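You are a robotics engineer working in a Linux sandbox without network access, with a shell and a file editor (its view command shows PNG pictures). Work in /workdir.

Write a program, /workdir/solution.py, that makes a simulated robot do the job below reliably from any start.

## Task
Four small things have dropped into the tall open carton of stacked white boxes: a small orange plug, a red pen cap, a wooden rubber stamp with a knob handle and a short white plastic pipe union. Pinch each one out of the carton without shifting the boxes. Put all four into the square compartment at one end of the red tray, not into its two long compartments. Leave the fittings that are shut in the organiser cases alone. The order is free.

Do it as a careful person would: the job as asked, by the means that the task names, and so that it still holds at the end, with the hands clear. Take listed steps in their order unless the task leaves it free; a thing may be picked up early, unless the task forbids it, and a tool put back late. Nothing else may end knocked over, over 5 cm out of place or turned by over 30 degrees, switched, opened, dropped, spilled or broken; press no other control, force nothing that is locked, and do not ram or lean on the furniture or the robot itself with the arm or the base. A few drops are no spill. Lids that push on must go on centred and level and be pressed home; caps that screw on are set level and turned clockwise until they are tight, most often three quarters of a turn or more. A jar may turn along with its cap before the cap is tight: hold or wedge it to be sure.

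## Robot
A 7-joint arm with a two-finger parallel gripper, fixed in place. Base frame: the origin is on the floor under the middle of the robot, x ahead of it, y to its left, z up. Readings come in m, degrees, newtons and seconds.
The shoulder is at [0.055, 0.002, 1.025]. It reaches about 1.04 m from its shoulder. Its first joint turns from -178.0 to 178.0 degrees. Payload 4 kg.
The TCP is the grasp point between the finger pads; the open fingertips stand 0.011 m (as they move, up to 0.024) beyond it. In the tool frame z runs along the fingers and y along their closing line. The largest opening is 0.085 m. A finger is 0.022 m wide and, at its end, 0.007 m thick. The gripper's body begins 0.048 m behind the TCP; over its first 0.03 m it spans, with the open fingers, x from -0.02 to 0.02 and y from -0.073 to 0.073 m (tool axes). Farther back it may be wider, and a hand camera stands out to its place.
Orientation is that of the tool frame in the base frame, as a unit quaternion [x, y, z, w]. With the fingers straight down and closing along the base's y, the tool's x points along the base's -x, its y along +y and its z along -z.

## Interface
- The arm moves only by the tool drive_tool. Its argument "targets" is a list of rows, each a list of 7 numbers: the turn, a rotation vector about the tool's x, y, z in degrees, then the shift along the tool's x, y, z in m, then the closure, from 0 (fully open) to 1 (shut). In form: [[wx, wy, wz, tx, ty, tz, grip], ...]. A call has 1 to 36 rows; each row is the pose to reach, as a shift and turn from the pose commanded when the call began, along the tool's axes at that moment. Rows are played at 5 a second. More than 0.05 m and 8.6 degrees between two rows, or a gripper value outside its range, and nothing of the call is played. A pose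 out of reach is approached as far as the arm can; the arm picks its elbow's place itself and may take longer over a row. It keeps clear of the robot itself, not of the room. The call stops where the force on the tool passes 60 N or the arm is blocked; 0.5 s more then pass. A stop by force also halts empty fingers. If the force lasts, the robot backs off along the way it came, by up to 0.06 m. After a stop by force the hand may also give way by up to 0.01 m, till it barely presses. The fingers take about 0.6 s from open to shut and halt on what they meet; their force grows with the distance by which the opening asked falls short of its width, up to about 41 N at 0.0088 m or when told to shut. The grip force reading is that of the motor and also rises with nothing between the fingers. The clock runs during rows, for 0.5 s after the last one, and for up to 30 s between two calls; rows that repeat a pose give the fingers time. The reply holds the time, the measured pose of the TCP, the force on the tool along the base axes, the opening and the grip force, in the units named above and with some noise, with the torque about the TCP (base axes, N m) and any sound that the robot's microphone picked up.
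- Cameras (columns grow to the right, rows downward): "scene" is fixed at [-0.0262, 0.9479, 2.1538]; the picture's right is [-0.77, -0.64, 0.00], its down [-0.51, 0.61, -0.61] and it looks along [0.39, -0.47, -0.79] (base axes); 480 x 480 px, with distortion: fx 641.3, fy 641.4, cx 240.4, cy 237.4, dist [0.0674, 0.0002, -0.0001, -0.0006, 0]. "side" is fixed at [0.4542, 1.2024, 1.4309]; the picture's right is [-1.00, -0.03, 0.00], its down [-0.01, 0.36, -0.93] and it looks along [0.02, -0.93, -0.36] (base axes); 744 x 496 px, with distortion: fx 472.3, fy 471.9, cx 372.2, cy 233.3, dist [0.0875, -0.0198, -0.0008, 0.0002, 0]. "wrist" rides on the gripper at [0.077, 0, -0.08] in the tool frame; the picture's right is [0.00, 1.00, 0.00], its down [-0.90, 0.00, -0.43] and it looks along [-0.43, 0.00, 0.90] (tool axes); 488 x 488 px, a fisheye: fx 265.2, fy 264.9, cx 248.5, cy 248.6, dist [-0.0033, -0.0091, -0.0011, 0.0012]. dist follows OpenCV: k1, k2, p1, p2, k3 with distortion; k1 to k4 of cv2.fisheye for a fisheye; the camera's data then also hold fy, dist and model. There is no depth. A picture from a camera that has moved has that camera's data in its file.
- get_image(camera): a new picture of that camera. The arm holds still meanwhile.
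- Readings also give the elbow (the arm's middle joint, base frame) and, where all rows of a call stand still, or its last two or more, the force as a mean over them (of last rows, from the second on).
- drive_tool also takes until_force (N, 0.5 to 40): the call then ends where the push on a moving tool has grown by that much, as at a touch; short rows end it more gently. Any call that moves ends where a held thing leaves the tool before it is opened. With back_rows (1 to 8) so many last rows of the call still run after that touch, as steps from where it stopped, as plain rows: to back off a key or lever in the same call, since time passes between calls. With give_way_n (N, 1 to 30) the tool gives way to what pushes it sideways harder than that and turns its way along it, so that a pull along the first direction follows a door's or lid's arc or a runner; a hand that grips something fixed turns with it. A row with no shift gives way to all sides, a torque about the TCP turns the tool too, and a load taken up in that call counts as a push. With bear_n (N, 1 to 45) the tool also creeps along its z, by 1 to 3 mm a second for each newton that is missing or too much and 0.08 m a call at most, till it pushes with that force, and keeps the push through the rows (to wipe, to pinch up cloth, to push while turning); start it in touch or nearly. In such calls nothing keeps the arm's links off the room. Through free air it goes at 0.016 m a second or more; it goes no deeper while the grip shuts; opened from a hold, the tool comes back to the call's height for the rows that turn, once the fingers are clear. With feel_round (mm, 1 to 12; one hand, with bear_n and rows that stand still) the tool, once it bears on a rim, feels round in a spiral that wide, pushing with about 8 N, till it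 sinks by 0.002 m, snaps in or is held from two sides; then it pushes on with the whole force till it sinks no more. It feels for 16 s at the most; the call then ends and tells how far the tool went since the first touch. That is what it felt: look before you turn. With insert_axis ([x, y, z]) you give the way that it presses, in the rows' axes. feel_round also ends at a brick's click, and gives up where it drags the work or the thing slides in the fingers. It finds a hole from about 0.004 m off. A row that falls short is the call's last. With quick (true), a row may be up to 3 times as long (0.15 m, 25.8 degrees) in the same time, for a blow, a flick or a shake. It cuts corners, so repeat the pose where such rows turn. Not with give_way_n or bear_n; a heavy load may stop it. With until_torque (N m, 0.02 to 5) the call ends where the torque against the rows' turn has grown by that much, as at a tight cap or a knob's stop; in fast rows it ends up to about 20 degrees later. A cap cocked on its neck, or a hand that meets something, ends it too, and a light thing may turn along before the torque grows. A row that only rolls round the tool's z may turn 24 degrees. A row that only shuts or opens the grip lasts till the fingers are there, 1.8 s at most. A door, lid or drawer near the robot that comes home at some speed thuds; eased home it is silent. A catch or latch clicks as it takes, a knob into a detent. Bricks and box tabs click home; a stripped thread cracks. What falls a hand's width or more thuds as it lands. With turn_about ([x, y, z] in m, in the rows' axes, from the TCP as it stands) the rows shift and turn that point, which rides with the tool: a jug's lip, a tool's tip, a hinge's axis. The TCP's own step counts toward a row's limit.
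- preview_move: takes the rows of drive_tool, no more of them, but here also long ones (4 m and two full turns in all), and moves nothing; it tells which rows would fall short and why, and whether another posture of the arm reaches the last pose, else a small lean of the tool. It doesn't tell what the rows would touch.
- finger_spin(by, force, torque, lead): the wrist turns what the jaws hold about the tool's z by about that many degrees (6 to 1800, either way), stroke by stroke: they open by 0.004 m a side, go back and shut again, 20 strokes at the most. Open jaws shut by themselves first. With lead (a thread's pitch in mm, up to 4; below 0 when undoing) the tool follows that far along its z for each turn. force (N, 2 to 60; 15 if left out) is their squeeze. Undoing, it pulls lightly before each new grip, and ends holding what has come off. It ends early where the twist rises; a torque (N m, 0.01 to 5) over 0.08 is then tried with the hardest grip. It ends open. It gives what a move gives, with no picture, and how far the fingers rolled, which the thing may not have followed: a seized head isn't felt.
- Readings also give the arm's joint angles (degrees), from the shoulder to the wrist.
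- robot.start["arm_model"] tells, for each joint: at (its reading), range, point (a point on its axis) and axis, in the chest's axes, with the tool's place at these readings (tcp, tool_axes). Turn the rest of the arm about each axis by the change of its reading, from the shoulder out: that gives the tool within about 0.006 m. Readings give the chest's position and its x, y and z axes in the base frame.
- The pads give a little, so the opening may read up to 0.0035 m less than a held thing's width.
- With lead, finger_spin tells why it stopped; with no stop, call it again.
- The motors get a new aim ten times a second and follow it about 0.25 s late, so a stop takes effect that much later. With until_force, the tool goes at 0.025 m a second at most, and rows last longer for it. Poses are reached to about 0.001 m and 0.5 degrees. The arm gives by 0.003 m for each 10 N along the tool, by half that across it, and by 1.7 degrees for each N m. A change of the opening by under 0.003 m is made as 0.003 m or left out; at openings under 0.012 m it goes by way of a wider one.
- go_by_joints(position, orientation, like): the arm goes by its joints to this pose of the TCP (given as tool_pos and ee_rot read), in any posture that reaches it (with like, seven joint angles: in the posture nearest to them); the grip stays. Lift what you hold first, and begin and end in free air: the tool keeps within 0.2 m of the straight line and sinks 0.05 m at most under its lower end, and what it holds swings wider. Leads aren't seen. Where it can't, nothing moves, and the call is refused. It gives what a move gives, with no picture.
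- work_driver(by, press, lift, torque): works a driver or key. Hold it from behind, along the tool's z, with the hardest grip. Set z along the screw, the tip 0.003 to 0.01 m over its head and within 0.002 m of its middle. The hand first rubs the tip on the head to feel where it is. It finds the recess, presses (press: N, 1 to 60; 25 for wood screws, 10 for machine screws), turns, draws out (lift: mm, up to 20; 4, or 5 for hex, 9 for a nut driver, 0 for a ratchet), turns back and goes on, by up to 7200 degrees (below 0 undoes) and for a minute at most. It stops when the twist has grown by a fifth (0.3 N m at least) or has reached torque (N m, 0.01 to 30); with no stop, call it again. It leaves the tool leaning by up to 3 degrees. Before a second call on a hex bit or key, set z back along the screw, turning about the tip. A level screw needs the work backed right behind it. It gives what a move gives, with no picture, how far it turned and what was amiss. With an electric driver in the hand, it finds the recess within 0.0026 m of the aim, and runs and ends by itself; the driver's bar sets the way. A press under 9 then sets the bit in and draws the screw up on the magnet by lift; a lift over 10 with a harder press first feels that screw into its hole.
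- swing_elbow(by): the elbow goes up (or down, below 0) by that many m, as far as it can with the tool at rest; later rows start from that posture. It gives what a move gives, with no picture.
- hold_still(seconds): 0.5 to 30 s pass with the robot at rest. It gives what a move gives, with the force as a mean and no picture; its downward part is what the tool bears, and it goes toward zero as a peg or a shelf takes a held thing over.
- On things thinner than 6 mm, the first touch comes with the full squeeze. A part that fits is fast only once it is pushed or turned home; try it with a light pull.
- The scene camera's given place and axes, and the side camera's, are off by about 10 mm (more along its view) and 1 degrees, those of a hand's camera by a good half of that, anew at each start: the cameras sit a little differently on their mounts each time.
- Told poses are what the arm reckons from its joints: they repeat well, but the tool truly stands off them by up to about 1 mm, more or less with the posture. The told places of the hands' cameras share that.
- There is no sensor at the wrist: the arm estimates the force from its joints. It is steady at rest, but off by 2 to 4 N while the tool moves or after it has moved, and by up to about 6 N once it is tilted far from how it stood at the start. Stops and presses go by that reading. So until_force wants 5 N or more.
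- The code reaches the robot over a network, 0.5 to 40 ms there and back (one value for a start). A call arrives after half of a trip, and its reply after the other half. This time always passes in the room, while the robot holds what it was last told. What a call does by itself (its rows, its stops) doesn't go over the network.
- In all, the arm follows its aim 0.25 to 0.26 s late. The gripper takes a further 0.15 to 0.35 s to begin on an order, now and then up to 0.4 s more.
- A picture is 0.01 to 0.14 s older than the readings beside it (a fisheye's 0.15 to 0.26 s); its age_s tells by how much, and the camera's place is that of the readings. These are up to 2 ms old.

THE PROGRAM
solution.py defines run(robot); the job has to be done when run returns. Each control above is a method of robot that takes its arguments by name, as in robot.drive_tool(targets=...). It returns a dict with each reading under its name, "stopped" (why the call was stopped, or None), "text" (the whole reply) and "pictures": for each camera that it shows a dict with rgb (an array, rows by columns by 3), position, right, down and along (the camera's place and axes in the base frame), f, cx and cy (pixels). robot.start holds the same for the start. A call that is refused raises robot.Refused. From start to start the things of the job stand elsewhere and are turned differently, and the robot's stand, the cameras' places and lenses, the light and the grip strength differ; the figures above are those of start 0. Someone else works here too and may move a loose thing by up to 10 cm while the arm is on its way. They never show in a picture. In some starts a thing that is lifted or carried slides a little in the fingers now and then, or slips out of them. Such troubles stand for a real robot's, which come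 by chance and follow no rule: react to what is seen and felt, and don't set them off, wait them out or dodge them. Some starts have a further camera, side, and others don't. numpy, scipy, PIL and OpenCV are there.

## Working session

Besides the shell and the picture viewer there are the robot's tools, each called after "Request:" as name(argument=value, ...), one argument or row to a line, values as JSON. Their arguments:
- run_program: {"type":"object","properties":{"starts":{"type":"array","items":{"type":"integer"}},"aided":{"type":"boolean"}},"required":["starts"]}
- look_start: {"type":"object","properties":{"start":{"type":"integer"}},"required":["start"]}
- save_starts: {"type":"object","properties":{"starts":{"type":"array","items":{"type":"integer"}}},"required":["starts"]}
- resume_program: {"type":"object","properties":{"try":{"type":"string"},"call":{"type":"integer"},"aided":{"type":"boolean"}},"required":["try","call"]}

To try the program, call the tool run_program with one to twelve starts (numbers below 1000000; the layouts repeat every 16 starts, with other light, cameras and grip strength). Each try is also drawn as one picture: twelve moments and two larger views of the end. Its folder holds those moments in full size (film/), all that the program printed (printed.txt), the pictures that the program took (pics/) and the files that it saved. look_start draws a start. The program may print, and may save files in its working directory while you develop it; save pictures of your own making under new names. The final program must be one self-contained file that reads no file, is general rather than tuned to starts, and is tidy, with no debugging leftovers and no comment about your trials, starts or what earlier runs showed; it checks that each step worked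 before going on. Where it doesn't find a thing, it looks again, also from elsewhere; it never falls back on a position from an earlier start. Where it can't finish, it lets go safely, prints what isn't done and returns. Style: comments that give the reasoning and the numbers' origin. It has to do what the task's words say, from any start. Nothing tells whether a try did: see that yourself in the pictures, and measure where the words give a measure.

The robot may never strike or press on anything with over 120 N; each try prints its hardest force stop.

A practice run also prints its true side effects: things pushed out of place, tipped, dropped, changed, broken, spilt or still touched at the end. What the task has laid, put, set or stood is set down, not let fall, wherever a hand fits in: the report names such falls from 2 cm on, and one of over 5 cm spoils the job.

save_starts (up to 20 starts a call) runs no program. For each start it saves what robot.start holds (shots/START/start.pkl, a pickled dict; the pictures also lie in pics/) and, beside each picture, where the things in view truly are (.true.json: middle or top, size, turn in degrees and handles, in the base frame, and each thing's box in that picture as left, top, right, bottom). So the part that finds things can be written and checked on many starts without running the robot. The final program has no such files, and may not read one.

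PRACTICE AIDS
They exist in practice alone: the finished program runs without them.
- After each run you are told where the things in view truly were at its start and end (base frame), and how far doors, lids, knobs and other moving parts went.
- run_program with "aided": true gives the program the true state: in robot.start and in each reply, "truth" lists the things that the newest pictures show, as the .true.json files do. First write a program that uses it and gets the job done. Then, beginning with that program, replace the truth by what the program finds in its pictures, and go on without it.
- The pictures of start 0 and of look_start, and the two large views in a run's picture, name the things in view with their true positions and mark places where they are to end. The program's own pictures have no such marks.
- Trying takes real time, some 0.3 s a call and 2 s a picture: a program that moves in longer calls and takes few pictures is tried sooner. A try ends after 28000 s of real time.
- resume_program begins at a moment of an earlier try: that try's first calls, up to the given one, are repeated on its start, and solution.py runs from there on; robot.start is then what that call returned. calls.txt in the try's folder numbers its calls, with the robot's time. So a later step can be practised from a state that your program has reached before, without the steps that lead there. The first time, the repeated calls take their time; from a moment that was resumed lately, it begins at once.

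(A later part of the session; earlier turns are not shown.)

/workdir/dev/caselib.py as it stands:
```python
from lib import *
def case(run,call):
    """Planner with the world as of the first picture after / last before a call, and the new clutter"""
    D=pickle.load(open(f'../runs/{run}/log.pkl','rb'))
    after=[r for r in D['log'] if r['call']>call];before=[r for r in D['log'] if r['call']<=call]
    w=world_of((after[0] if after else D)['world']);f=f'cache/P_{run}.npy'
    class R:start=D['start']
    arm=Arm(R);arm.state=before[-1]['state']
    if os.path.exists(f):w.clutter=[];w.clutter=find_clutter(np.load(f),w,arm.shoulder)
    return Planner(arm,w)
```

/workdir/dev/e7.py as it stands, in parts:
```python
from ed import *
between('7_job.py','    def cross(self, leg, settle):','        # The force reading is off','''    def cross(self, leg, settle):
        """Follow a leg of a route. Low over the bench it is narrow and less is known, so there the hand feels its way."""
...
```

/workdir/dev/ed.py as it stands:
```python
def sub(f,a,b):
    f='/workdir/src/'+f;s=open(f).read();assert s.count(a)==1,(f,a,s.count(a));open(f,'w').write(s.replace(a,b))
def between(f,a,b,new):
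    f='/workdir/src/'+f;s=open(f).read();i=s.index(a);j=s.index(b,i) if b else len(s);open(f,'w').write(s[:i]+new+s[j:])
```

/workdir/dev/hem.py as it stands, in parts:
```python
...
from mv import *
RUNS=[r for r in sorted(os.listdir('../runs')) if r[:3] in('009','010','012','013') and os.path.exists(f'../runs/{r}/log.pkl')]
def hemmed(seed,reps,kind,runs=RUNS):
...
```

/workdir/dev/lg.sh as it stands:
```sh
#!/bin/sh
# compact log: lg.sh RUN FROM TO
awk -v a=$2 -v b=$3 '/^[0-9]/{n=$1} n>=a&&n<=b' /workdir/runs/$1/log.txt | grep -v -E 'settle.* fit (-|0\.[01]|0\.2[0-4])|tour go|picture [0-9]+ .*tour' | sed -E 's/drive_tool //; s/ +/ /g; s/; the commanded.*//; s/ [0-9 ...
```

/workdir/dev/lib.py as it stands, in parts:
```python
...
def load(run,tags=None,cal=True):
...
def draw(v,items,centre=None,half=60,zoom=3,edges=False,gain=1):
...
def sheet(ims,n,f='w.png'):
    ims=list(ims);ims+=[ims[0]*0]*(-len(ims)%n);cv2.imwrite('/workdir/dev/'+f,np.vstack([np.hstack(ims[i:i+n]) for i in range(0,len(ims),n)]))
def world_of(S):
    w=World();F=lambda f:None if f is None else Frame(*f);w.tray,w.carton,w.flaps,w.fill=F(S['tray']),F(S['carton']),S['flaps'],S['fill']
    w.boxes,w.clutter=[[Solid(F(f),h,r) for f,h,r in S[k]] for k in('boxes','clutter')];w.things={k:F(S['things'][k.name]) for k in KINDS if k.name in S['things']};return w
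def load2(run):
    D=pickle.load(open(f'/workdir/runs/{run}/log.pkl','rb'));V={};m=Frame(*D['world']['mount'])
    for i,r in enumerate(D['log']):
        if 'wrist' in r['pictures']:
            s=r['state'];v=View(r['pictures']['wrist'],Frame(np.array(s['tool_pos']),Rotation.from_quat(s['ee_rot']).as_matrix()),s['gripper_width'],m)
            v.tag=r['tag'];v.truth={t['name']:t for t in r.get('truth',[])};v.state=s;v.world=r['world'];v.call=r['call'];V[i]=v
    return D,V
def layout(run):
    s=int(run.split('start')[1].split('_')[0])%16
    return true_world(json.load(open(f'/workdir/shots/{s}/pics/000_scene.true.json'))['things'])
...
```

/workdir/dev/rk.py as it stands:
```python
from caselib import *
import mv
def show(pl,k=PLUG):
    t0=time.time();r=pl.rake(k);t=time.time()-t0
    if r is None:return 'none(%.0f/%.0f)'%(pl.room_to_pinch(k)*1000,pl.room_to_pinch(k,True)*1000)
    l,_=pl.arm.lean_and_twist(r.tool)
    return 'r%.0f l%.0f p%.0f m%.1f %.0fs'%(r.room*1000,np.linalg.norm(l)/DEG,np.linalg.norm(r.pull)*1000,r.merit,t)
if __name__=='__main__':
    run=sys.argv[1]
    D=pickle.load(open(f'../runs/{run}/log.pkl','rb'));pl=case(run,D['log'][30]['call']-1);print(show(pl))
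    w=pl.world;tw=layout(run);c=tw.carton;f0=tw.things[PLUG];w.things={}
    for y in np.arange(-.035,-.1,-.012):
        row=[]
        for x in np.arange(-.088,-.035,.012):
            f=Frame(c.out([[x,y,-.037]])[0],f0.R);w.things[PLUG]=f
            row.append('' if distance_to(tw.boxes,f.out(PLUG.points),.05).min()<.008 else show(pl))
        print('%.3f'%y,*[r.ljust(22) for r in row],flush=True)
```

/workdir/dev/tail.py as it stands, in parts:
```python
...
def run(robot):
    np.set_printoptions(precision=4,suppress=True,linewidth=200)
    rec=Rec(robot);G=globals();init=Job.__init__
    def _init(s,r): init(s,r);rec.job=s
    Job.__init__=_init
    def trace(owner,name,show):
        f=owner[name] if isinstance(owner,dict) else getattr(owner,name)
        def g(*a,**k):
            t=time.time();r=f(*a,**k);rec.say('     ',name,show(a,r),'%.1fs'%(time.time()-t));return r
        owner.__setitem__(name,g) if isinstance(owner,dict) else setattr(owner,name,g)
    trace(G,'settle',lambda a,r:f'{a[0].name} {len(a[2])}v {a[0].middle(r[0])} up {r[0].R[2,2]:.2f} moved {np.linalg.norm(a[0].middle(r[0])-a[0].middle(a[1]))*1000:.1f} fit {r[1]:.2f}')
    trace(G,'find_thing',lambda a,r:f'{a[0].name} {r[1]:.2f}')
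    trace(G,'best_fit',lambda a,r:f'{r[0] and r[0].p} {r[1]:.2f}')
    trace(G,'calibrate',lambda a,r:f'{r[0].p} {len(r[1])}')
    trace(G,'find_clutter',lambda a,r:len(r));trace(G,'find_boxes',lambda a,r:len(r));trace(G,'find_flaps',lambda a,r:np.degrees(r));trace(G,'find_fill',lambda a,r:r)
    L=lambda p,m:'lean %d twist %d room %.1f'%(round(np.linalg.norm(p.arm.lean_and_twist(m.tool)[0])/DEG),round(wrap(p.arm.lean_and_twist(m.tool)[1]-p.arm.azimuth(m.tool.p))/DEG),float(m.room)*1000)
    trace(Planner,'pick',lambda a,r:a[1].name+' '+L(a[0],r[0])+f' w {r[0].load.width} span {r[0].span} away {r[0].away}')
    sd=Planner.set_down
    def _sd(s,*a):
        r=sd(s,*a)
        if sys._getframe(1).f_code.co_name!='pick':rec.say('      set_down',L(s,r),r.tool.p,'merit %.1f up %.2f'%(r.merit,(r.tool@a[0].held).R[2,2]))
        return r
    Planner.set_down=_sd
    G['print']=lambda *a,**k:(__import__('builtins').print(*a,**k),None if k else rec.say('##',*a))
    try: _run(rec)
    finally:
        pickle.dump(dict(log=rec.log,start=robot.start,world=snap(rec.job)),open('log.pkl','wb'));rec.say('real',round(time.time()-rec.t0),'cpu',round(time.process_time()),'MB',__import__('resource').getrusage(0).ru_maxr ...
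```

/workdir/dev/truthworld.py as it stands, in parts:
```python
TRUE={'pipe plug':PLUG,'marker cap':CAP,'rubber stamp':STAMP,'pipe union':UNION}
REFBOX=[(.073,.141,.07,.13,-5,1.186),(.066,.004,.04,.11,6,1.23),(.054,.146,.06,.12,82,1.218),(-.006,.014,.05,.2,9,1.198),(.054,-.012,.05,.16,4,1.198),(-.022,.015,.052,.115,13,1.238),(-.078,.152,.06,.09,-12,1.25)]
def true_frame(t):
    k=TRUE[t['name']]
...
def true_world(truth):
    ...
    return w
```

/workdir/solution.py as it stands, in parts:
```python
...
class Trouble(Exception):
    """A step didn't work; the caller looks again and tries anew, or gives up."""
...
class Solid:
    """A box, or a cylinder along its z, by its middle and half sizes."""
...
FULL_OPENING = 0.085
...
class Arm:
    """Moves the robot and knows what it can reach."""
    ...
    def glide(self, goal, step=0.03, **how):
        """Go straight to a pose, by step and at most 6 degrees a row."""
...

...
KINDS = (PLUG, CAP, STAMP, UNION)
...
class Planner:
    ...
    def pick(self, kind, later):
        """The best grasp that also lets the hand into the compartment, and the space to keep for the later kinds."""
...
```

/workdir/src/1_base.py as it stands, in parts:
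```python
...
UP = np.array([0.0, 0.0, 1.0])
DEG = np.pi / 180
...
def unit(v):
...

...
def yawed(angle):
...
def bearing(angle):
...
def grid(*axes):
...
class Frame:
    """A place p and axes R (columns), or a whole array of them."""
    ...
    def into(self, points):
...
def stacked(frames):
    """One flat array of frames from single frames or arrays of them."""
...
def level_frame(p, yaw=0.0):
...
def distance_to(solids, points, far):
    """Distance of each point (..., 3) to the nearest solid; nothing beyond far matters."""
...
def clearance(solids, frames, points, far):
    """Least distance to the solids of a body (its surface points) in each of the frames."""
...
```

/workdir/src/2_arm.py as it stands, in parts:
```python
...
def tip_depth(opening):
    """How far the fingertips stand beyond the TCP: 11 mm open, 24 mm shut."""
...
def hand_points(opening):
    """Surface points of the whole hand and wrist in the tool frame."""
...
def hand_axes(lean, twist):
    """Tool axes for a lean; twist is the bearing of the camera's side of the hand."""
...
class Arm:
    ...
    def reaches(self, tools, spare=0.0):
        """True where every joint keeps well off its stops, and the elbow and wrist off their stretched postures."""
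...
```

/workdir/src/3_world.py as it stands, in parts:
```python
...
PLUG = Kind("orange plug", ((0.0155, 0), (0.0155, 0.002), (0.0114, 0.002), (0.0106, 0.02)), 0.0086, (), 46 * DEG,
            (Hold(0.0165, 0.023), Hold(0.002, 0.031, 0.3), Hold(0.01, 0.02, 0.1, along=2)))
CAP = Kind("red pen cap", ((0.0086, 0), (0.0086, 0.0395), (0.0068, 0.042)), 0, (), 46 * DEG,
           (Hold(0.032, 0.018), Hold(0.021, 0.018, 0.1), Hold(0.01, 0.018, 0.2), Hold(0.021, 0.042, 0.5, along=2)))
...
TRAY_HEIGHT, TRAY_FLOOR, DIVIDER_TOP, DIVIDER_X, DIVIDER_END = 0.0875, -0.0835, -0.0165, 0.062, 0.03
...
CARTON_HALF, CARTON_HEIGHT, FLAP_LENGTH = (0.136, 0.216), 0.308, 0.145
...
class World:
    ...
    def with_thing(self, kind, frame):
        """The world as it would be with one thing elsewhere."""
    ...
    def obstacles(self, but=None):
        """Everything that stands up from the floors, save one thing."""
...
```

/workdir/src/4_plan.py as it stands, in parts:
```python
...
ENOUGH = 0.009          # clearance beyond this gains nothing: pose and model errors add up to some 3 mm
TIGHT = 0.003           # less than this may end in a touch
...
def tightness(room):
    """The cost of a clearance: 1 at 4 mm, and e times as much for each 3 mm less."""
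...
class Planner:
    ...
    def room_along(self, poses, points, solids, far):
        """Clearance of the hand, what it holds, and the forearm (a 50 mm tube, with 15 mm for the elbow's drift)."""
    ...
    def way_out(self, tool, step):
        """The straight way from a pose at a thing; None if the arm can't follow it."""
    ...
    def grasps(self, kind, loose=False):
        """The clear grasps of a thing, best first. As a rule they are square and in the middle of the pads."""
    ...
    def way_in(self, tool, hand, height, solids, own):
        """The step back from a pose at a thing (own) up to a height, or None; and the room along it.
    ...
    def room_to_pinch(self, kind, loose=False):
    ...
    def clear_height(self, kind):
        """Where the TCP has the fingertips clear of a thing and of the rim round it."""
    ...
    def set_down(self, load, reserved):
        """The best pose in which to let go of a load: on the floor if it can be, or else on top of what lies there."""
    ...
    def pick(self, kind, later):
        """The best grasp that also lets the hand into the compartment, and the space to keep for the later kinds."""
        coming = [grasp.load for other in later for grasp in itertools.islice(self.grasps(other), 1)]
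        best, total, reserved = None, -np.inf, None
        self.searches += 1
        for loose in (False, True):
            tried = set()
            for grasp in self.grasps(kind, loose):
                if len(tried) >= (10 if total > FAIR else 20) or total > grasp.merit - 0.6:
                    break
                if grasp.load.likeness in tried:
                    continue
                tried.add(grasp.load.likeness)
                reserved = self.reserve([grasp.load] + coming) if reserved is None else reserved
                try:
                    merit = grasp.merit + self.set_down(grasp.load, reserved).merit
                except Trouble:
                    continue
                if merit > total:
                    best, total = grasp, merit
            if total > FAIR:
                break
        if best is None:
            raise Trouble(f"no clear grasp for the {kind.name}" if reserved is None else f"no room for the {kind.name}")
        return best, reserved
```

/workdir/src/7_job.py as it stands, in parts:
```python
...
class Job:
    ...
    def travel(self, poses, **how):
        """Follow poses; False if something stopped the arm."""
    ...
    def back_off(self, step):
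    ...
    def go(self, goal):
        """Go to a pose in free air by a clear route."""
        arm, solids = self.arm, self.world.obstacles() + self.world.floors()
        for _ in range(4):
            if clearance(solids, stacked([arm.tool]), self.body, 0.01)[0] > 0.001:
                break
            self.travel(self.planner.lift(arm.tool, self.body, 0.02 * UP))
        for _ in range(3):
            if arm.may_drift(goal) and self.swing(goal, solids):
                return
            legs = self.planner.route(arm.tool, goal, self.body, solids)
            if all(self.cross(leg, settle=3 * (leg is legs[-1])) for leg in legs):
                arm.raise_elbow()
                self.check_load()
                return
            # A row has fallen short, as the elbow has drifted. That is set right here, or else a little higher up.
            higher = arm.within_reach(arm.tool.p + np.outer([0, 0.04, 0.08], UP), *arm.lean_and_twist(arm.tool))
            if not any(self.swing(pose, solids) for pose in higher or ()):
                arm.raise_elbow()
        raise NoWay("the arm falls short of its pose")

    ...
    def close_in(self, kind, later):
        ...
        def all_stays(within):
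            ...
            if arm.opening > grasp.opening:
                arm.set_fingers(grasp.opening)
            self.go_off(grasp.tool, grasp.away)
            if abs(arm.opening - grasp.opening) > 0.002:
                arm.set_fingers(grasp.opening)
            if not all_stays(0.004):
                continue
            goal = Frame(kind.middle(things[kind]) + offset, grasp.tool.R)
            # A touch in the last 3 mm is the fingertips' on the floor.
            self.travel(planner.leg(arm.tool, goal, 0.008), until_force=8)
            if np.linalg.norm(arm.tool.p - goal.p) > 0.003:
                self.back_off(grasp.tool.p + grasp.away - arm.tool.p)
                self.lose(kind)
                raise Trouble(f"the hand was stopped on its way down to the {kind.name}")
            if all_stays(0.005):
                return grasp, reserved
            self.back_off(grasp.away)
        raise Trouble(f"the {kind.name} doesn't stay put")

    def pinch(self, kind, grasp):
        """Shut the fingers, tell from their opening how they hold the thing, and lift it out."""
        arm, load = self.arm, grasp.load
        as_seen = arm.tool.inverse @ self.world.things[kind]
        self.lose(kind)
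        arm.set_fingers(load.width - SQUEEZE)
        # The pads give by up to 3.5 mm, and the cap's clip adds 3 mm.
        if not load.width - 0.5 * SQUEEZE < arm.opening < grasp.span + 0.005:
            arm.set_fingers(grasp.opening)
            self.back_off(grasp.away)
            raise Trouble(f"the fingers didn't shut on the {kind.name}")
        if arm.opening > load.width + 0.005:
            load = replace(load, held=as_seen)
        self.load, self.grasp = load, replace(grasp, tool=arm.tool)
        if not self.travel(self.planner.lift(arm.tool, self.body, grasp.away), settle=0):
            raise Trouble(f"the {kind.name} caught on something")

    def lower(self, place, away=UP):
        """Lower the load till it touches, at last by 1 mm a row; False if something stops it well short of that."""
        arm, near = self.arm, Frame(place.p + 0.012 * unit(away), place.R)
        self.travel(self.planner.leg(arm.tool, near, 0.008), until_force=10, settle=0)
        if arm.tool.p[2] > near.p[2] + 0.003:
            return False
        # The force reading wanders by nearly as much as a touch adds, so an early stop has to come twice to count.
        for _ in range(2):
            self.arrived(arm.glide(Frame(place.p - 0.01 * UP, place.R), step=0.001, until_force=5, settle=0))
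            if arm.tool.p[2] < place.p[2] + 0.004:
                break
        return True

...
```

```bash
cd /workdir/dev; cat build.sh; cat > e.py <<'EOF'
from ed import *
f='4_plan.py'
between(f,'''@dataclass(frozen=True, eq=False)
class Rake(Move):''','def tightness(room):','''@dataclass(frozen=True, eq=False)
class Hook(Move):
    """A corner of the shut fingers in the plug's bore, to draw the plug along its floor."""
    away: np.ndarray
    pull: np.ndarray
    opening = 0.0


''')
between(f,'    def room_to_pinch(','    def clear_height(','''    def room_to_pinch(self, kind):
        """The clearance of the best square grasp, or if that is tight of the best loose one."""
        room = next((grasp.room for grasp in self.grasps(kind)), 0)
        return room if room > TIGHT else next((grasp.room for grasp in self.grasps(kind, loose=True)), room)

    def hooks(self):
        """Clear tool poses with the lowest corner of the fingertips 3 mm deep in the plug's bore, roomiest first."""
        plug, hand, depth = self.world.things[PLUG], hand_points(Hook.opening), 0.003
        lean, heading, twist = grid(np.arange(30, 56, 5), np.arange(0, 360, 5), np.arange(0, 360, 10)).T * DEG
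        axes = hand_axes(lean[:, None] * bearing(heading), twist)
        # Three edges rise from that corner. Where they pass the rim they have to lie 2 mm inside the bore.
        rising = axes * np.sign(axes[:, 2:])
        corner = np.einsum("nij,nj->ni", axes, [0, 0, tip_depth(0)] - np.sign(axes[:, 2]) * [0.011, 0.0075, 0])
        cuts = rising * depth / np.maximum(rising[:, 2:], 0.01)
        middle = cuts.mean(2)
        fits = np.linalg.norm(cuts - middle[..., None], axis=1).max(1) < PLUG.bore - 0.002
        tools = Frame(plug.p + PLUG.height * UP - corner - middle, axes)[fits]
        tools = tools[self.arm.reaches(tools, spare=3)]
        tools = tools[tools.out(hand[::5])[..., 2].min(1) > plug.p[2] + 0.008]
        rooms = clearance(self.world.obstacles(but=PLUG), tools, hand[::3], 2 * ENOUGH)
        return tools[np.argsort(-rooms)[:(rooms > TIGHT).sum()]]

    def hook(self, kind):
        """For the plug where it stands too hemmed in to be pinched, a way to draw it into the open; else None."""
        plug, hand, solids = self.world.things[kind], hand_points(Hook.opening), self.world.obstacles(but=kind)
        if kind is not PLUG or plug.R[2, 2] < 0.98 or self.room_to_pinch(PLUG) > TIGHT:
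            return None
        ways = [(tool, *self.way_in(tool, hand, self.clear_height(PLUG), solids, [])) for tool in self.hooks()[:12]]
        ways = sorted((way for way in ways if way[2] > TIGHT), key=lambda way: -way[2])
        free, best = min(clearance(solids, stacked([plug]), PLUG.points, ENOUGH)[0] - 0.001, TIGHT), None
        for length, angle in grid([0.025, 0.04, 0.055], np.arange(12) * 30 * DEG):
            if best and best.merit > -1 - 10 * length:
                break
            pull = length * np.append(bearing(angle), 0)
            path = level_frame(np.outer(np.linspace(0, 1, 12), pull)) @ plug
            if clearance(solids, path, PLUG.points, ENOUGH).min() < free:
                continue
            for tool, away, room in ways:
                along = self.way_out(tool, pull)
                out = along and self.way_out(along[-1], away)
                room = min(room, self.room_along(stacked([along, out]), hand, solids, ENOUGH)) if out else 0
                if room > TIGHT:
                    then = Planner(self.arm, self.world.with_thing(PLUG, path[-1])).room_to_pinch(PLUG)
                    merit = -tightness(room) - tightness(then) - 10 * length
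                    if then > TIGHT and (best is None or merit > best.merit):
                        best = Hook(tool, room, merit, away, pull)
                    break
        return best

''')
EOF
python e.py; sed -i 's/pl.rake(k)/pl.hook(k)/; s/return .none(%.0f\/%.0f).*/return "none(%.0f) %.0fs"%(pl.room_to_pinch(k)*1000,t)/' rk.py
sed -i "s/return 'r%.0f l%.0f p%.0f m%.1f %.0fs'%(r.room\*1000,np.linalg.norm(l)\/DEG,np.linalg.norm(r.pull)\*1000,r.merit,t)/return 'r%.0f l%.0f p%.0f@%.0f m%.1f %.0fs'%(r.room*1000,np.linalg.norm(l)\/DEG,np.linalg.norm(r.pull)*1000,wrap(np.arctan2(r.pull[1],r.pull[0])-np.arctan2(-l[1],-l[0]))\/DEG,r.merit,t)/; s/ljust(22)/ljust(27)/" rk.py
python rk.py 013_start95 > a.txt 2>&1 & python rk.py 010_start38 > b.txt 2>&1; wait; cat a.txt b.txt
```

```text
#!/bin/sh
cd /workdir; cat src/[1-9]*.py > solution.py; [ "$1" = final ] || cat dev/tail.py >> solution.py; [ "$1" = sabo ] && cat dev/sabo.py >> solution.py
python -m py_compile solution.py && wc -l solution.py
Traceback (most recent call last):
  File "/workdir/dev/rk.py", line 10, in <module>
    D=pickle.load(open(f'../runs/{run}/log.pkl','rb'));pl=case(run,D['log'][30]['call']-1);print(show(pl))
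                                                                                                 ~~~~^^^^
  File "/workdir/dev/rk.py", line 4, in show
    t0=time.time();r=pl.hook(k);t=time.time()-t0
                     ~~~~~~~^^^
  File "/workdir/src/4_plan.py", line 414, in hook
    then = Planner(self.arm, self.world.with_thing(PLUG, path[-1])).room_to_pinch(PLUG)
  File "/workdir/src/4_plan.py", line 374, in room_to_pinch
    room = next((grasp.room for grasp in self.grasps(kind)), 0)
                                         ~~~~~~~~~~~^^^^^^
  File "/workdir/src/4_plan.py", line 329, in grasps
    own = [solid.within(thing) for solid in kind.solids]
           ~~~~~~~~~~~~^^^^^^^
  File "/workdir/src/1_base.py", line 148, in within
    return replace(self, frame=outer @ self.frame)
                               ~~~~~~^~~~~~~~~~~~
  File "/workdir/src/1_base.py", line 71, in __matmul__
    return Frame(self.p + np.einsum("...ij,...j->...i", self.R, inner.p), self.R @ inner.R)
                          ~~~~~~~~~^^^^^^^^^^^^^^^^^^^^^^^^^^^^^^^^^^^^^
ValueError: einstein sum subscripts string contains too many subscripts for operand 0
Traceback (most recent call last):
  File "/workdir/dev/rk.py", line 10, in <module>
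    D=pickle.load(open(f'../runs/{run}/log.pkl','rb'));pl=case(run,D['log'][30]['call']-1);print(show(pl))
                                                                                                 ~~~~^^^^
  File "/workdir/dev/rk.py", line 4, in show
    t0=time.time();r=pl.hook(k);t=time.time()-t0
                     ~~~~~~~^^^
  File "/workdir/src/4_plan.py", line 414, in hook
    then = Planner(self.arm, self.world.with_thing(PLUG, path[-1])).room_to_pinch(PLUG)
  File "/workdir/src/4_plan.py", line 374, in room_to_pinch
    room = next((grasp.room for grasp in self.grasps(kind)), 0)
                                         ~~~~~~~~~~~^^^^^^
  File "/workdir/src/4_plan.py", line 329, in grasps
    own = [solid.within(thing) for solid in kind.solids]
           ~~~~~~~~~~~~^^^^^^^
  File "/workdir/src/1_base.py", line 148, in within
    return replace(self, frame=outer @ self.frame)
                               ~~~~~~^~~~~~~~~~~~
  File "/workdir/src/1_base.py", line 71, in __matmul__
    return Frame(self.p + np.einsum("...ij,...j->...i", self.R, inner.p), self.R @ inner.R)
                          ~~~~~~~~~^^^^^^^^^^^^^^^^^^^^^^^^^^^^^^^^^^^^^
ValueError: einstein sum subscripts string contains too many subscripts for operand 0
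```

```bash
cd /workdir/dev; cat > e.py <<'EOF'
from ed import *
f='4_plan.py'
sub(f,'path = level_frame(np.outer(np.linspace(0, 1, 12), pull)) @ plug','path = level_frame(np.linspace(plug.p, plug.p + pull, 12), np.zeros(12))')
EOF
python e.py; python rk.py 013_start95 > a.txt 2>&1 & python rk.py 010_start38 > b.txt 2>&1; wait; cat a.txt b.txt
```

```text
r9 l50 p40@-5 m-0.8 4s
-0.035 r9 l55 p25@-65 m-0.8 3s     r9 l55 p25@-95 m-1.1 3s     none(0) 1s                                                                         
-0.047 none(6) 1s                  none(6) 1s                  r9 l55 p25@-120 m-1.1 3s                                                           
-0.059 none(4) 0s                  none(8) 1s                  r9 l55 p25@-125 m-1.0 3s    r9 l55 p25@-125 m-0.8 3s                               
-0.071 none(7) 0s                  none(8) 1s                  none(5) 1s                  none(4) 1s                  r9 l55 p25@-90 m-0.9 3s    
-0.083 none(9) 0s                  none(5) 0s                  none(4) 0s                  none(3) 0s                  none(4) 1s                 
-0.095 none(9) 0s                  none(8) 0s                  none(4) 0s                  none(7) 0s                  none(9) 1s                 
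r9 l55 p25@-75 m-1.2 3s
-0.035 none(4) 1s                  none(4) 1s                  r5 l55 p40@-80 m-1.4 8s                                                            
-0.047 none(4) 0s                  none(5) 1s                  r9 l55 p25@-80 m-1.1 2s                                                            
-0.059 none(5) 0s                  none(7) 1s                  r9 l50 p25@-145 m-1.0 2s    r9 l50 p25@-125 m-0.7 3s                               
-0.071 none(9) 0s                  none(5) 0s                  none(5) 1s                  none(5) 1s                  r9 l55 p25@-105 m-1.0 3s   
-0.083 none(9) 0s                  none(9) 0s                  none(4) 0s                  none(4) 0s                  none(8) 1s                 
-0.095 none(9) 0s                  none(9) 0s                  none(9) 0s                  none(7) 0s                  none(9) 1s                 
```

```bash
cd /workdir/dev; cat > e.py <<'EOF'
from ed import *
f='7_job.py'
sub(f,'''        for _ in range(4):
            if kind not in things:
                raise Trouble(f"the {kind.name} has gone from its place")
            grasp, reserved = planner.pick(kind, [other for other in later if other in things])
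''','''        for _ in range(5):
            if kind not in things:
                raise Trouble(f"the {kind.name} has gone from its place")
            hook = planner.hook(kind)
            grasp, reserved = (hook, None) if hook else planner.pick(kind, [other for other in later if other in things])
''')
sub(f,'''            if all_stays(0.005):
                return grasp, reserved
            self.back_off(grasp.away)
''','''            if hook:
                self.draw_out(hook)
            elif all_stays(0.005):
                return grasp, reserved
            self.back_off(grasp.away)
''')
sub(f,'''    def pinch(self, kind, grasp):''','''    def draw_out(self, hook):
        """Seat the fingertips' corner in the plug's bore with a light touch, and draw the plug along."""
        arm, things = self.arm, self.world.things
        arm.glide(replace(arm.tool, p=arm.tool.p - 0.005 * UP), step=0.001, until_force=5, settle=0)
        start = arm.tool
        self.travel(self.planner.way_out(start, hook.pull), until_force=12)
        things[PLUG] = level_frame((arm.tool.p - start.p) * [1, 1, 0]) @ things[PLUG]

    def pinch(self, kind, grasp):''')
EOF
python e.py; cat > resume.py <<'EOF'
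"""resume.py RUN LOGINDEX 'python statements after restore' : appends a dev tail that restores the job's state"""
import sys,pickle,base64,subprocess,numpy as np
run,i,code=sys.argv[1],int(sys.argv[2]),sys.argv[3]
D=pickle.load(open(f'../runs/{run}/log.pkl','rb'))
S=dict(world=D['log'][i]['world'],start={k:v for k,v in D['start'].items() if k not in('pictures','truth')})
subprocess.run(['sh','build.sh'])
open('../solution.py','a').write(f'''
import base64
_S=pickle.loads(base64.b64decode({base64.b64encode(pickle.dumps(S))!r}))
def survey(self):
    S=_S['world'];w=self.world;F=lambda f:None if f is None else Frame(*f);w.tray,w.carton,w.flaps,w.fill=F(S['tray']),F(S['carton']),S['flaps'],S['fill']
    w.boxes,w.clutter=[[Solid(F(f),h,r) for f,h,r in S[k]] for k in('boxes','clutter')];w.things={{k:F(S['things'][k.name]) for k in KINDS if k.name in S['things']}}
    self.mount=F(S['mount']);self.arm.closure=float(np.clip(1-self.arm.opening/FULL_OPENING,0,1))
    {code}
Job.survey=survey
_arm=Arm.__init__
def _init(s,robot):
    class R:start=_S['start']
    _arm(s,R);s.robot,s.state=robot,robot.start
Arm.__init__=_init
''')
EOF
sed -i "s/^    sd=Planner.set_down/    trace(Planner,'hook',lambda a,r:r and L(a[0],r)+f' pull {r.pull} away {r.away} tool {r.tool.p}')\n    sd=Planner.set_down/" tail.py
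python resume.py 013_start95 25 'self.transfer(PLUG,KINDS[1:],False);raise Trouble("test end")'; sed -n 66,70p ../runs/013_start95/calls.txt
```

```text
2309 solution.py
66 133.7 s drive_tool
67 138.9 s drive_tool
68 138.9 s get_image
69 142.3 s hold_still
70 143.7 s drive_tool
```

Request:
resume_program(
  try="013_start95",
  call=69,
)

```text
start 95: the program ran to its end; ended at 231 s after 30 calls; force stops 0; side effects: none; picture: runs/014_start95/film.png
truly, at the start (base frame, m): pipe plug middle [0.636, 0.424, 1.163], turned -135.0 degrees; parts tray middle [0.417, 0.658, 0.926], turned -135.0 degrees; rubber stamp middle [0.513, 0.315, 1.192], turned -45.0 degrees; marker cap middle [0.542, 0.377, 1.174], turned -135.0 degrees; pipe union middle [0.701, 0.401, 1.193], turned -37.0 degrees; right tall carton flap middle [0.561, 0.181, 1.117], turned to 262.0 degrees (shut 0.0, open 190.0); diode box middle [0.629, 0.224, 1.212], turned -129.0 degrees; hose kit box middle [0.556, 0.313, 1.108], turned -140.0 degrees; relay box middle [0.626, 0.245, 1.176], turned -131.0 degrees; hose kit box middle [0.691, 0.152, 1.11], turned -140.0 degrees; breaker box middle [0.721, 0.123, 1.171], turned -140.0 degrees; lamp box middle [0.739, 0.134, 1.202], turned -53.0 degrees; level sender box middle [0.688, 0.27, 1.177], turned -126.0 degrees; tall carton middle [0.673, 0.274, 1.035], turned -135.0 degrees; solenoid box middle [0.699, 0.279, 1.218], turned -122.0 degrees; front tall carton flap middle [0.51, 0.465, 1.117], turned to 243.5 degrees (shut 0.0, open 190.0)
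truly, at the end (base frame, m): pipe plug middle [0.342, 0.57, 0.896], turned -117.0 degrees; parts tray middle [0.417, 0.658, 0.926], turned -135.0 degrees; rubber stamp middle [0.513, 0.315, 1.192], turned -45.0 degrees; marker cap middle [0.542, 0.377, 1.174], turned -135.0 degrees; pipe union middle [0.701, 0.401, 1.193], turned -37.0 degrees; front tall carton flap middle [0.51, 0.465, 1.117], turned to 243.6 degrees (shut 0.0, open 190.0); hose kit box middle [0.556, 0.313, 1.108], turned -140.0 degrees; hose kit box middle [0.656, 0.396, 1.108], turned -140.0 degrees; right flat organiser latch middle [0.623, 0.819, 0.892], turned to -0.0 degrees (shut 0.0, open 75.0); right taped organiser latch middle [0.653, 0.82, 0.969], turned to -0.0 degrees (shut 0.0, open 75.0); tall carton middle [0.673, 0.274, 1.035], turned -135.0 degrees
truly, parts that move: right tall carton flap turns from 0 (shut) to 190 (open) degrees: 262 at the start, 262 to 262 on the way, 262 at the end; front tall carton flap turns from 0 (shut) to 190 (open) degrees: 243.5 at the start, 243.5 to 243.6 on the way, 243.6 at the end; left tall carton flap turns from 0 (shut) to 190 (open) degrees: 256 at the start, 256 to 256 on the way, 256 at the end; right taped organiser latch turns from 0 (shut) to 75 (open) degrees: -0 at the start, -0 to -0 on the way, -0 at the end; right flat organiser latch turns from 0 (shut) to 75 (open) degrees: -0 at the start, -0 to -0 on the way, -0 at the end
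Giving up: test end
Not seen in the square compartment: red pen cap, rubber stamp, pipe union
```

```bash
cd /workdir/dev; sh lg.sh 014_start95 0 40 220; python - <<'EOF'
from lib import *
D,V=load2('014_start95');ims=[draw(v,[],half=200,zoom=1) for v in list(V.values())[:6]];sheet(ims,3)
EOF
```

```text
 hook lean 55 twist 9 room 8.0 pull [-0.0217 0.0125 0. ] away [0. 0. 0.0422] tool [0.6693 0.3652 1.1918]
1 survey close_in 5 t 148.6 [0.6327, 0.4205, 1.2343] F [-2.7, -3.5, -2.0] w 0.0 19.0 q [43, 42, 38, 19, -33, 91, 6] 
2 survey close_in go cross 1 t 150.2 [0.6337, 0.4206, 1.2577] F [-1.7, -0.1, -0.6] w 0.0 18.3 q [43, 41, 38, 19, -32, 90, 6] 
3 survey close_in go cross 9 t 153.3 [0.6686, 0.3643, 1.2604] F [-0.5, -2.2, -2.0] w 0.0 18.5 q [59, 51, 60, 17, -1, 90, 11] 
4 survey close_in go cross 4 t 154.6 [0.6689, 0.3649, 1.2343] F [-0.4, -2.3, -1.9] w 0.0 18.5 q [64, 51, 65, 26, -4, 84, 10] 
5 survey close_in go swing_elbow 0 t 156.8 [0.669, 0.3652, 1.2344] F [-1.6, -1.5, -1.5] w 0.0 18.4 q [56, 47, 23, 25, 34, 86, 1] 
6 picture 0 survey close_in
 settle orange plug 1v [0.6787 0.3551 1.1615] up 1.00 moved 0.6 fit 0.40
 settle pipe union 1v [0.7021 0.3995 1.1911] up 1.00 moved 1.0 fit 0.54
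7 survey close_in 5 8 t 160.0 [0.6689, 0.3648, 1.1932] F [-0.3, -2.6, 0.2] w 0.0 18.3 q [58, 45, 23, 38, 35, 79, -5] 
8 survey close_in draw_out 5 5 t 161.0 [0.6685, 0.365, 1.1931] F [0.0, -2.2, 0.6] w 0.0 18.2 q [59, 45, 23, 38, 35, 79, -5] stopped in row 2: the force on the tool changed by as much as was asked
9 survey close_in draw_out 4 12 t 163.1 [0.6469, 0.3776, 1.1926] F [-0.8, -2.8, 2.0] w 0.0 18.6 q [61, 44, 24, 40, 36, 80, -7] 
10 survey close_in back_off 5 t 164.8 [0.6471, 0.3773, 1.2338] F [0.2, -2.5, -1.6] w 0.0 18.6 q [59, 46, 23, 27, 34, 87, -1] 
 hook None
 pick orange plug lean 36 twist -21 room 5.0 w 0.023 span 0.024 away [0. 0. 0.0458]
11 survey close_in go cross 9 t 184.9 [0.6535, 0.3725, 1.2342] F [-0.9, -2.6, -0.3] w 0.0 18.9 q [47, 45, 15, 16, 17, 93, -23] 
12 survey close_in 5 t 186.8 [0.6534, 0.3725, 1.2342] F [-0.9, -2.4, -0.4] w 0.034 0.1 q [47, 45, 15, 16, 17, 93, -23] 
13 picture 1 survey close_in
 settle orange plug 1v [0.6621 0.3647 1.1615] up 1.00 moved 5.8 fit 0.51
 settle pipe union 1v [0.7016 0.4001 1.1911] up 1.00 moved 0.3 fit 0.51
 hook None
 pick orange plug lean 39 twist -15 room 2.7 w 0.023 span 0.024 away [0. 0. 0.0456]
14 survey close_in go cross 4 t 200.2 [0.6553, 0.3685, 1.2338] F [-0.9, -1.1, -1.5] w 0.034 0.0 q [48, 42, 15, 23, 18, 88, -19] 
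15 picture 2 survey close_in
 settle orange plug 1v [0.6619 0.364 1.1615] up 1.00 moved 0.7 fit 0.53
 settle pipe union 1v [0.7015 0.3998 1.1911] up 1.00 moved 0.6 fit 0.52
16 survey close_in 5 8 t 203.3 [0.6554, 0.3677, 1.1885] F [0.0, -1.5, -3.2] w 0.034 0.1 q [50, 38, 15, 40, 19, 76, -24] 
17 picture 3 survey close_in
 settle orange plug 1v [0.6623 0.365 1.1615] up 1.00 moved 1.1 fit 0.50
 settle pipe union 1v [0.7018 0.4001 1.1911] up 1.00 moved 0.3 fit 0.50
18 survey pinch 5 t 206.5 [0.6555, 0.3677, 1.1885] F [-0.1, -1.7, -3.5] w 0.0236 19.3 q [50, 38, 15, 40, 19, 76, -24] 
19 survey pinch 2 t 207.5 [0.6471, 0.3766, 1.2337] F [-1.1, -0.8, -3.2] w 0.0236 19.4 q [49, 42, 15, 23, 18, 88, -20] 
 set_down lean 22 twist -36 room 8.7 [0.3414 0.569 0.925 ] merit -0.5 up 0.97
20 survey deliver go cross 1 t 208.7 [0.6475, 0.377, 1.2596] F [-0.8, -2.6, -2.5] w 0.0221 16.6 q [48, 42, 15, 18, 18, 91, -18] 
21 survey deliver go cross 16 t 212.7 [0.3415, 0.5693, 1.257] F [-1.4, -1.1, -3.1] w 0.0221 22.3 q [72, 38, 7, 18, 10, 102, -36] 
22 survey deliver go cross 12 t 215.6 [0.3423, 0.5692, 1.0636] F [0.0, -1.8, -2.4] w 0.0221 22.2 q [73, 33, 6, 61, 12, 69, -43] 
23 picture 4 survey deliver
 best_fit [0.4171 0.6556 0.9668] 0.49
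 set_down lean 22 twist -36 room 8.7 [0.3414 0.569 0.925 ] merit -0.5 up 0.97
24 survey deliver go cross 5 t 217.6 [0.3416, 0.5684, 1.0323] F [-1.9, -1.3, -2.8] w 0.0221 22.3 q [74, 34, 6, 65, 12, 65, -45] 
25 survey deliver lower 4 10 t 221.9 [0.3413, 0.5684, 0.9373] F [-1.5, -2.5, -1.3] w 0.0221 22.1 q [74, 38, 6, 76, 13, 50, -49] 
26 survey deliver lower 23 5 t 224.9 [0.3413, 0.5687, 0.9314] F [-1.5, -2.0, -1.3] w 0.0221 22.6 q [74, 38, 7, 77, 14, 49, -50] stopped in row 12: the force on the tool changed by as much as was asked
27 survey deliver lower 17 5 t 226.6 [0.3412, 0.5688, 0.9314] F [-1.4, -2.2, -1.0] w 0.0221 21.8 q [74, 38, 7, 77, 14, 49, -50] stopped in row 6: the force on the tool changed by as much as was asked
28 survey deliver release 5 t 228.6 [0.3412, 0.5688, 0.9314] F [-1.1, -1.7, -1.9] w 0.0319 0.1 q [74, 38, 7, 77, 14, 49, -50] 
29 survey deliver release back_off 8 t 230.7 [0.3414, 0.5691, 1.0387] F [-0.1, -2.6, -2.1] w 0.0319 0.0 q [74, 34, 6, 65, 12, 65, -45] 
30 picture 5 survey deliver
 settle orange plug 1v [0.3434 0.5693 0.8998] up 1.00 moved 3.8 fit 0.54
## Giving up: test end
## Not seen in the square compartment: red pen cap, rubber stamp, pipe union
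real 165 cpu 37 MB 176
```

View /workdir/dev/w.png

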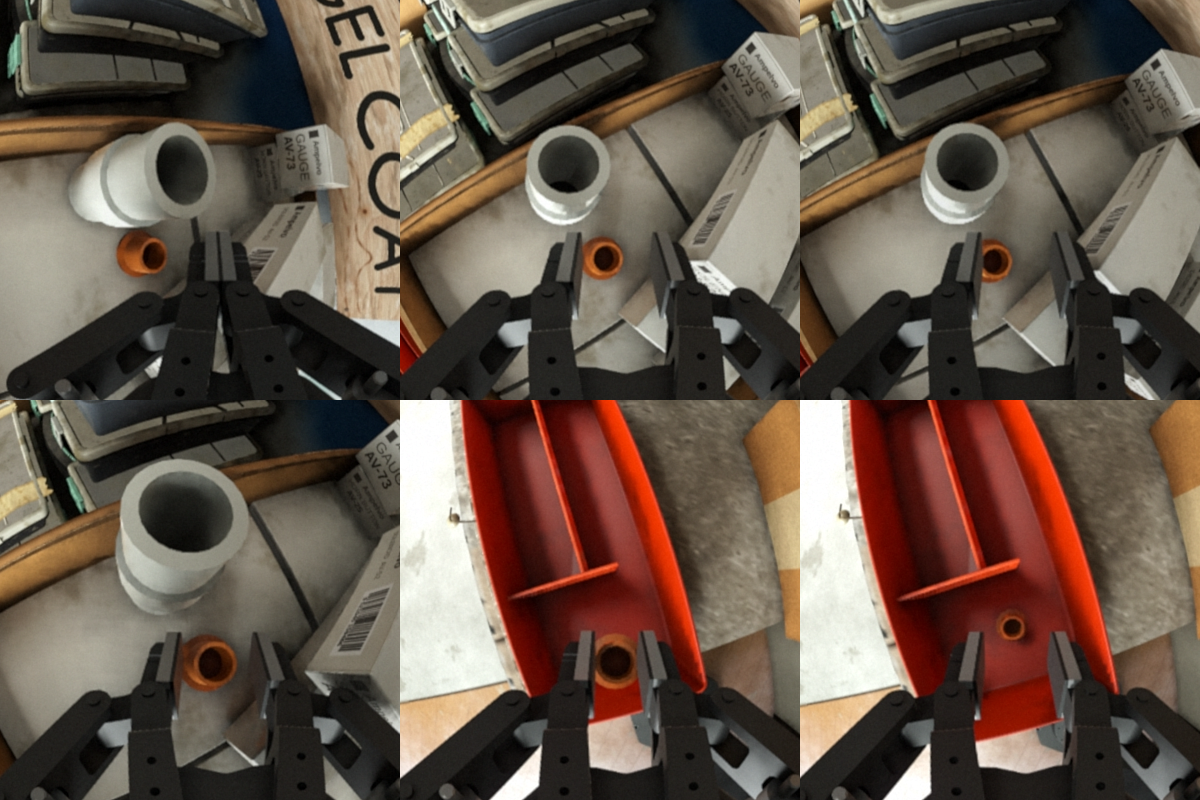

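```bash
cd /workdir/dev; cat > e.py <<'EOF'
from ed import *
f='7_job.py'
sub(f,'''            hook = planner.hook(kind)
            grasp, reserved = (hook, None) if hook else planner.pick(kind, [other for other in later if other in things])
''','''            hook = kind is PLUG and planner.hook()
            grasp, reserved = (hook, None) if hook else planner.pick(kind, later)
''')
sub(f,'''            # A touch in the last 3 mm is the fingertips' on the floor.
''','''            if hook:
                self.draw_out(replace(hook, tool=goal))
                continue
            # A touch in the last 3 mm is the fingertips' on the floor.
''')
sub(f,'''            if hook:
                self.draw_out(hook)
            elif all_stays(0.005):
''','''            if all_stays(0.005):
''')
between(f,'    def draw_out(','    def pinch(','''    def draw_out(self, hook):
        """Seat the fingertips' corner in the plug's bore and draw it along. The next look shows how far it came."""
        if self.lower(hook.tool, hook.away):
            self.travel(self.planner.way_out(self.arm.tool, hook.pull), until_force=12)
            self.world.things[PLUG] = hook.plug
        self.back_off(hook.away)

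''')
sub(f,'"""Lower the load till it touches, at last by 1 mm a row; False if something stops it well short of that."""','"""Lower the hand or its load till it touches, at last by 1 mm a row; False if stopped well short of that."""')
f='4_plan.py'
sub(f,'''    pull: np.ndarray
''','''    pull: np.ndarray
    plug: Frame             # where the pull should leave it
''')
sub(f,'''for other in later for grasp in itertools.islice(self.grasps(other), 1)]''','''for other in later if other in self.world.things
                  for grasp in itertools.islice(self.grasps(other), 1)]''')
between(f,'    def hook(self, kind):','    def clear_height(','''    def hook(self):
        """A way to draw the plug into the open, if it stands too hemmed in to be pinched; else None."""
        plug, hand, solids = self.world.things[PLUG], hand_points(Hook.opening), self.world.obstacles(but=PLUG)
        if plug.R[2, 2] < 0.98 or self.room_to_pinch(PLUG) > TIGHT:
            return None
        ways = [(tool, *self.way_in(tool, hand, self.clear_height(PLUG), solids, [])) for tool in self.hooks()[:24]]
        ways = sorted((way for way in ways if way[2] > TIGHT), key=lambda way: -way[2])
        free, found = min(clearance(solids, stacked([plug]), PLUG.points, ENOUGH)[0] - 0.001, TIGHT), []
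        for length, angle in grid([0.03, 0.045, 0.06], np.arange(12) * 30 * DEG):
            # The plug falls some 5 mm behind, as the corner has play in the bore.
            pull = length * np.append(bearing(angle), 0)
            path = level_frame(np.linspace(plug.p, plug.p + pull - 0.005 * unit(pull), 12), np.zeros(12))
            for tool, away, room in ways if clearance(solids, path, PLUG.points, ENOUGH).min() > free else ():
                along = self.way_out(tool, pull)
                out = along and self.way_out(along[-1], away)
                room = min(room, self.room_along(stacked([along, out]), hand, solids, ENOUGH)) if out else 0
                if room > TIGHT:
                    then = Planner(self.arm, self.world.with_thing(PLUG, path[-1])).room_to_pinch(PLUG)
                    hook = Hook(tool, room, -tightness(room) - tightness(then), away, pull, path[-1])
                    if min(room, then) > 2 * TIGHT:
                        return hook
                    found += [hook] * bool(then > TIGHT)
                    break
        return max(found, key=lambda hook: hook.merit, default=None)

''')
EOF
python e.py; sed -i 's/pl.hook(k)/pl.hook()/' rk.py; cat > hem2.py <<'EOF'
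import mv,collections
from mv import *
RUNS=[r for r in sorted(os.listdir('../runs')) if r[:3] in('009','010','012','013') and os.path.exists(f'../runs/{r}/log.pkl')]
def moved2(seed,reps,kind,runs):
    for run in runs:
        S,st=survey(run)
        class R:start=st
        arm=Arm(R);n=KINDS.index(kind);tw=layout(run)
        for rep in range(reps):
            rng=np.random.default_rng([seed,int(run.split('start')[1]),n,rep]);w=world_of(S);pl=Planner(arm,w)
            for j,o in enumerate(KINDS[:n]):w.things[o]=w.tray@level_frame([*[(.105,.005),(.155,.045),(.13,-.045)][j],TRAY_FLOOR])
            f0=w.things.pop(kind);lim=.03 if rep%2 else .2
            for _ in range(3000):
                f=Frame(f0.p+[*rng.uniform(.05,.1)*bearing(rng.uniform(0,2*np.pi)),0],yawed(rng.uniform(-.4,.4))@f0.R);P=f.out(kind.points)
                if (np.abs(w.carton.into(f.p)[:2])<CARTON_HALF).all() and distance_to(w.obstacles(),P,.02).min()>.008 and .011<distance_to(tw.boxes,P,.15).min()<lim:break
            else:continue
            w.things[kind]=f
            yield run,rep,pl
if __name__=='__main__':
  t0=time.time()
  for k in [KINDS[int(c)] for c in sys.argv[3]]:
    half=int(sys.argv[4]);n=collections.Counter()
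    for run,rep,pl in moved2(int(sys.argv[1]),int(sys.argv[2]),k,RUNS[half::2]):
        room=pl.room_to_pinch(k)
        if room>TIGHT:n['ok']+=1;continue
        h=k is PLUG and pl.hook()
        if h:n['hook']+=1;continue
        n['tight' if room else 'fail']+=1
        print(k.name,run,rep,layout(run).carton.into(pl.world.things[k].p)[:2].round(3),'%.1f'%(room*1000),flush=True)
    print(k.name,dict(n),round(time.time()-t0),flush=True)
EOF
python hem2.py 0 12 0123 0 > a.txt 2>&1 & python hem2.py 0 12 0123 1 > b.txt 2>&1; wait; cat a.txt b.txt
```

```text
orange plug {'ok': 153, 'hook': 3} 57
red pen cap 009_start28 2 [ 0.062 -0.115] 3.0
red pen cap 010_start33 11 [ 0.066 -0.11 ] 2.3
red pen cap {'ok': 154, 'tight': 2} 224
rubber stamp {'ok': 156} 254
pipe union {'ok': 156} 305
orange plug 009_start31 1 [-0.062 -0.038] 0.0
orange plug 012_start47 8 [-0.06  -0.048] 0.0
orange plug {'ok': 142, 'hook': 12, 'fail': 2} 108
red pen cap 009_start36 0 [ 0.106 -0.193] 0.0
red pen cap 009_start36 11 [ 0.105 -0.101] 0.0
red pen cap 010_start35 8 [ 0.112 -0.189] 1.7
red pen cap {'ok': 153, 'fail': 2, 'tight': 1} 279
rubber stamp {'ok': 156} 306
pipe union {'ok': 156} 412
```

```bash
cd /workdir/dev; cat plantest2.py; cat > hem3.py <<'EOF'
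from hem2 import *
for k,run,rep in((PLUG,'009_start31',1),(PLUG,'012_start47',8),(CAP,'009_start36',0),(CAP,'009_start36',11),(CAP,'010_start35',8),(CAP,'010_start33',11)):
    pl=[p for r,n,p in moved2(0,12,k,[run]) if n==rep][0];w=pl.world
    w.things={k:w.things[k]};h=k is PLUG and pl.hook()
    print(k.name,run,rep,'%.1f'%(1000*pl.room_to_pinch(k)),h and (round(h.room*1000),h.merit))
EOF
python hem3.py
```

```text
from caselib import *
for run in sys.argv[1:]:
    D=pickle.load(open(f'../runs/{run}/log.pkl','rb'));r=next(r for r in D['log'] if 'close_in' in r['tag']);pl=case(run,r['call']-1);w,arm=pl.world,pl.arm;out=run;t=time.time();del D
    for n,k in enumerate(KINDS):
        try:
            g,res=pl.pick(k,KINDS[n+1:]);p=pl.set_down(g.load,res);del w.things[k];body=np.vstack([hand_points(round(g.load.width,3)),g.load.body])
            over=pl.way_out(p.tool,(TRAY_HEIGHT+.02)*UP)[-1];legs=pl.route(pl.lift(g.tool,body,g.away)[-1],pl.way_out(p.tool,(TRAY_HEIGHT+.05)*UP)[-1],body,w.obstacles()+w.floors())
            P=over.out(body);low=(w.beyond(P[P[:,2]<w.bench+LOW])[0]>0).any()
            w.things[k]=p.tool@g.load.held;out+=f' | {k.name[-4:]} {g.room*1000:.1f} {p.room*1000:.1f} {len(legs)} {"low" if low else ""}'
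        except Trouble as e:out+=f' | {e}'
    print(out,'%.0fs'%(time.time()-t),flush=True)
orange plug 009_start31 1 0.0 None
orange plug 012_start47 8 0.0 (7, np.float32(-0.8241259))
red pen cap 009_start36 0 5.1 False
red pen cap 009_start36 11 8.3 False
red pen cap 010_start35 8 5.8 False
red pen cap 010_start33 11 5.4 False
```

```bash
cd /workdir/dev; cat > late.py <<'EOF'
from hem2 import *
order=[KINDS[int(c)] for c in sys.argv[1]];keep=int(sys.argv[2])
for run in RUNS[::2]:
    S,st=survey(run)
    class R:start=st
    arm=Arm(R);w=world_of(S);pl=Planner(arm,w);out=run
    for n,k in enumerate(order):
        later=order[n+1:] if keep else order[n+1:-1]
        try:
            g,res=pl.pick(k,later);p=pl.set_down(g.load,res);w.things[k]=f=p.tool@g.load.held
            out+=f' | {k.name[-4:]} {p.room*1000:.1f} over {1000*(w.tray.into(f.out(k.points))[:,2].min()-TRAY_FLOOR):.0f}'
        except Trouble as e:out+=f' | {e}'
    print(out,flush=True)
EOF
python late.py 1230 0 > a.txt 2>&1 & python late.py 1230 1 > b.txt 2>&1; wait; cat a.txt b.txt
```

```text
009_start28 |  cap 9.0 over -0 | tamp 9.0 over -0 | nion 9.0 over -0 | plug 2.2 over 24
009_start30 |  cap 9.0 over -0 | tamp 9.0 over -0 | nion 9.0 over -0 | plug 2.9 over 24
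009_start34 |  cap 9.0 over -0 | tamp 9.0 over -0 | nion 7.7 over -0 | plug 2.5 over 24
010_start33 |  cap 8.9 over -0 | tamp 9.0 over -0 | nion 8.4 over -0 | plug 1.7 over 24
010_start37 |  cap 9.0 over -0 | tamp 8.9 over -0 | nion 9.0 over -0 | plug 1.4 over 24
010_start39 |  cap 9.0 over -0 | tamp 9.0 over -0 | nion 9.0 over -0 | plug 1.9 over 24
010_start48 |  cap 6.8 over -0 | tamp 7.9 over -0 | nion 7.4 over -0 | plug 2.3 over 24
012_start42 |  cap 9.0 over -0 | tamp 8.9 over -0 | nion 9.0 over -0 | plug 2.8 over 24
012_start44 |  cap 9.0 over -0 | tamp 8.9 over -0 | nion 8.4 over -0 | plug 2.8 over 24
012_start46 |  cap 9.0 over -0 | tamp 9.0 over -0 | nion 9.0 over -0 | plug 1.9 over 24
013_start81 |  cap 9.0 over -0 | tamp 8.9 over -0 | nion 8.4 over -0 | plug 3.0 over 24
013_start85 |  cap 9.0 over -0 | tamp 8.9 over -0 | nion 9.0 over -0 | plug 3.1 over 24
013_start92 |  cap 9.0 over -0 | tamp 8.9 over -0 | nion 9.0 over -0 | plug 2.8 over 24
009_start28 |  cap 8.5 over -0 | tamp 9.0 over -0 | nion 4.6 over -0 | plug 3.6 over -0
009_start30 |  cap 9.0 over -0 | tamp 7.0 over -0 | nion 4.8 over -0 | plug 3.2 over -0
009_start34 |  cap 9.0 over -0 | tamp 8.4 over -0 | nion 4.9 over -0 | plug 4.0 over -0
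010_start33 |  cap 5.3 over -0 | tamp 8.9 over -0 | nion 5.7 over -0 | plug 3.5 over -0
010_start37 |  cap 9.0 over -0 | tamp 6.0 over -0 | nion 7.4 over -0 | plug 3.0 over -0
010_start39 |  cap 9.0 over -0 | tamp 8.1 over -0 | nion 4.9 over -0 | plug 3.2 over -0
010_start48 |  cap 9.0 over -0 | tamp 7.3 over -0 | nion 0.7 over -0 | plug 3.9 over -0
012_start42 |  cap 9.0 over -0 | tamp 7.0 over -0 | nion 5.3 over -0 | plug 4.1 over -0
012_start44 |  cap 9.0 over -0 | tamp 7.0 over -0 | nion 4.9 over -0 | plug 3.5 over -0
012_start46 |  cap 6.8 over -0 | tamp 8.0 over -0 | nion 5.6 over -0 | plug 3.5 over -0
013_start81 |  cap 5.1 over -0 | tamp 8.9 over -0 | nion 5.3 over -0 | plug 3.7 over -0
013_start85 |  cap 9.0 over -0 | tamp 6.0 over -0 | nion 7.4 over -0 | plug 2.9 over -0
013_start92 |  cap 5.9 over -0 | tamp 7.5 over -0 | nion 6.5 over -0 | plug 3.6 over -0
```

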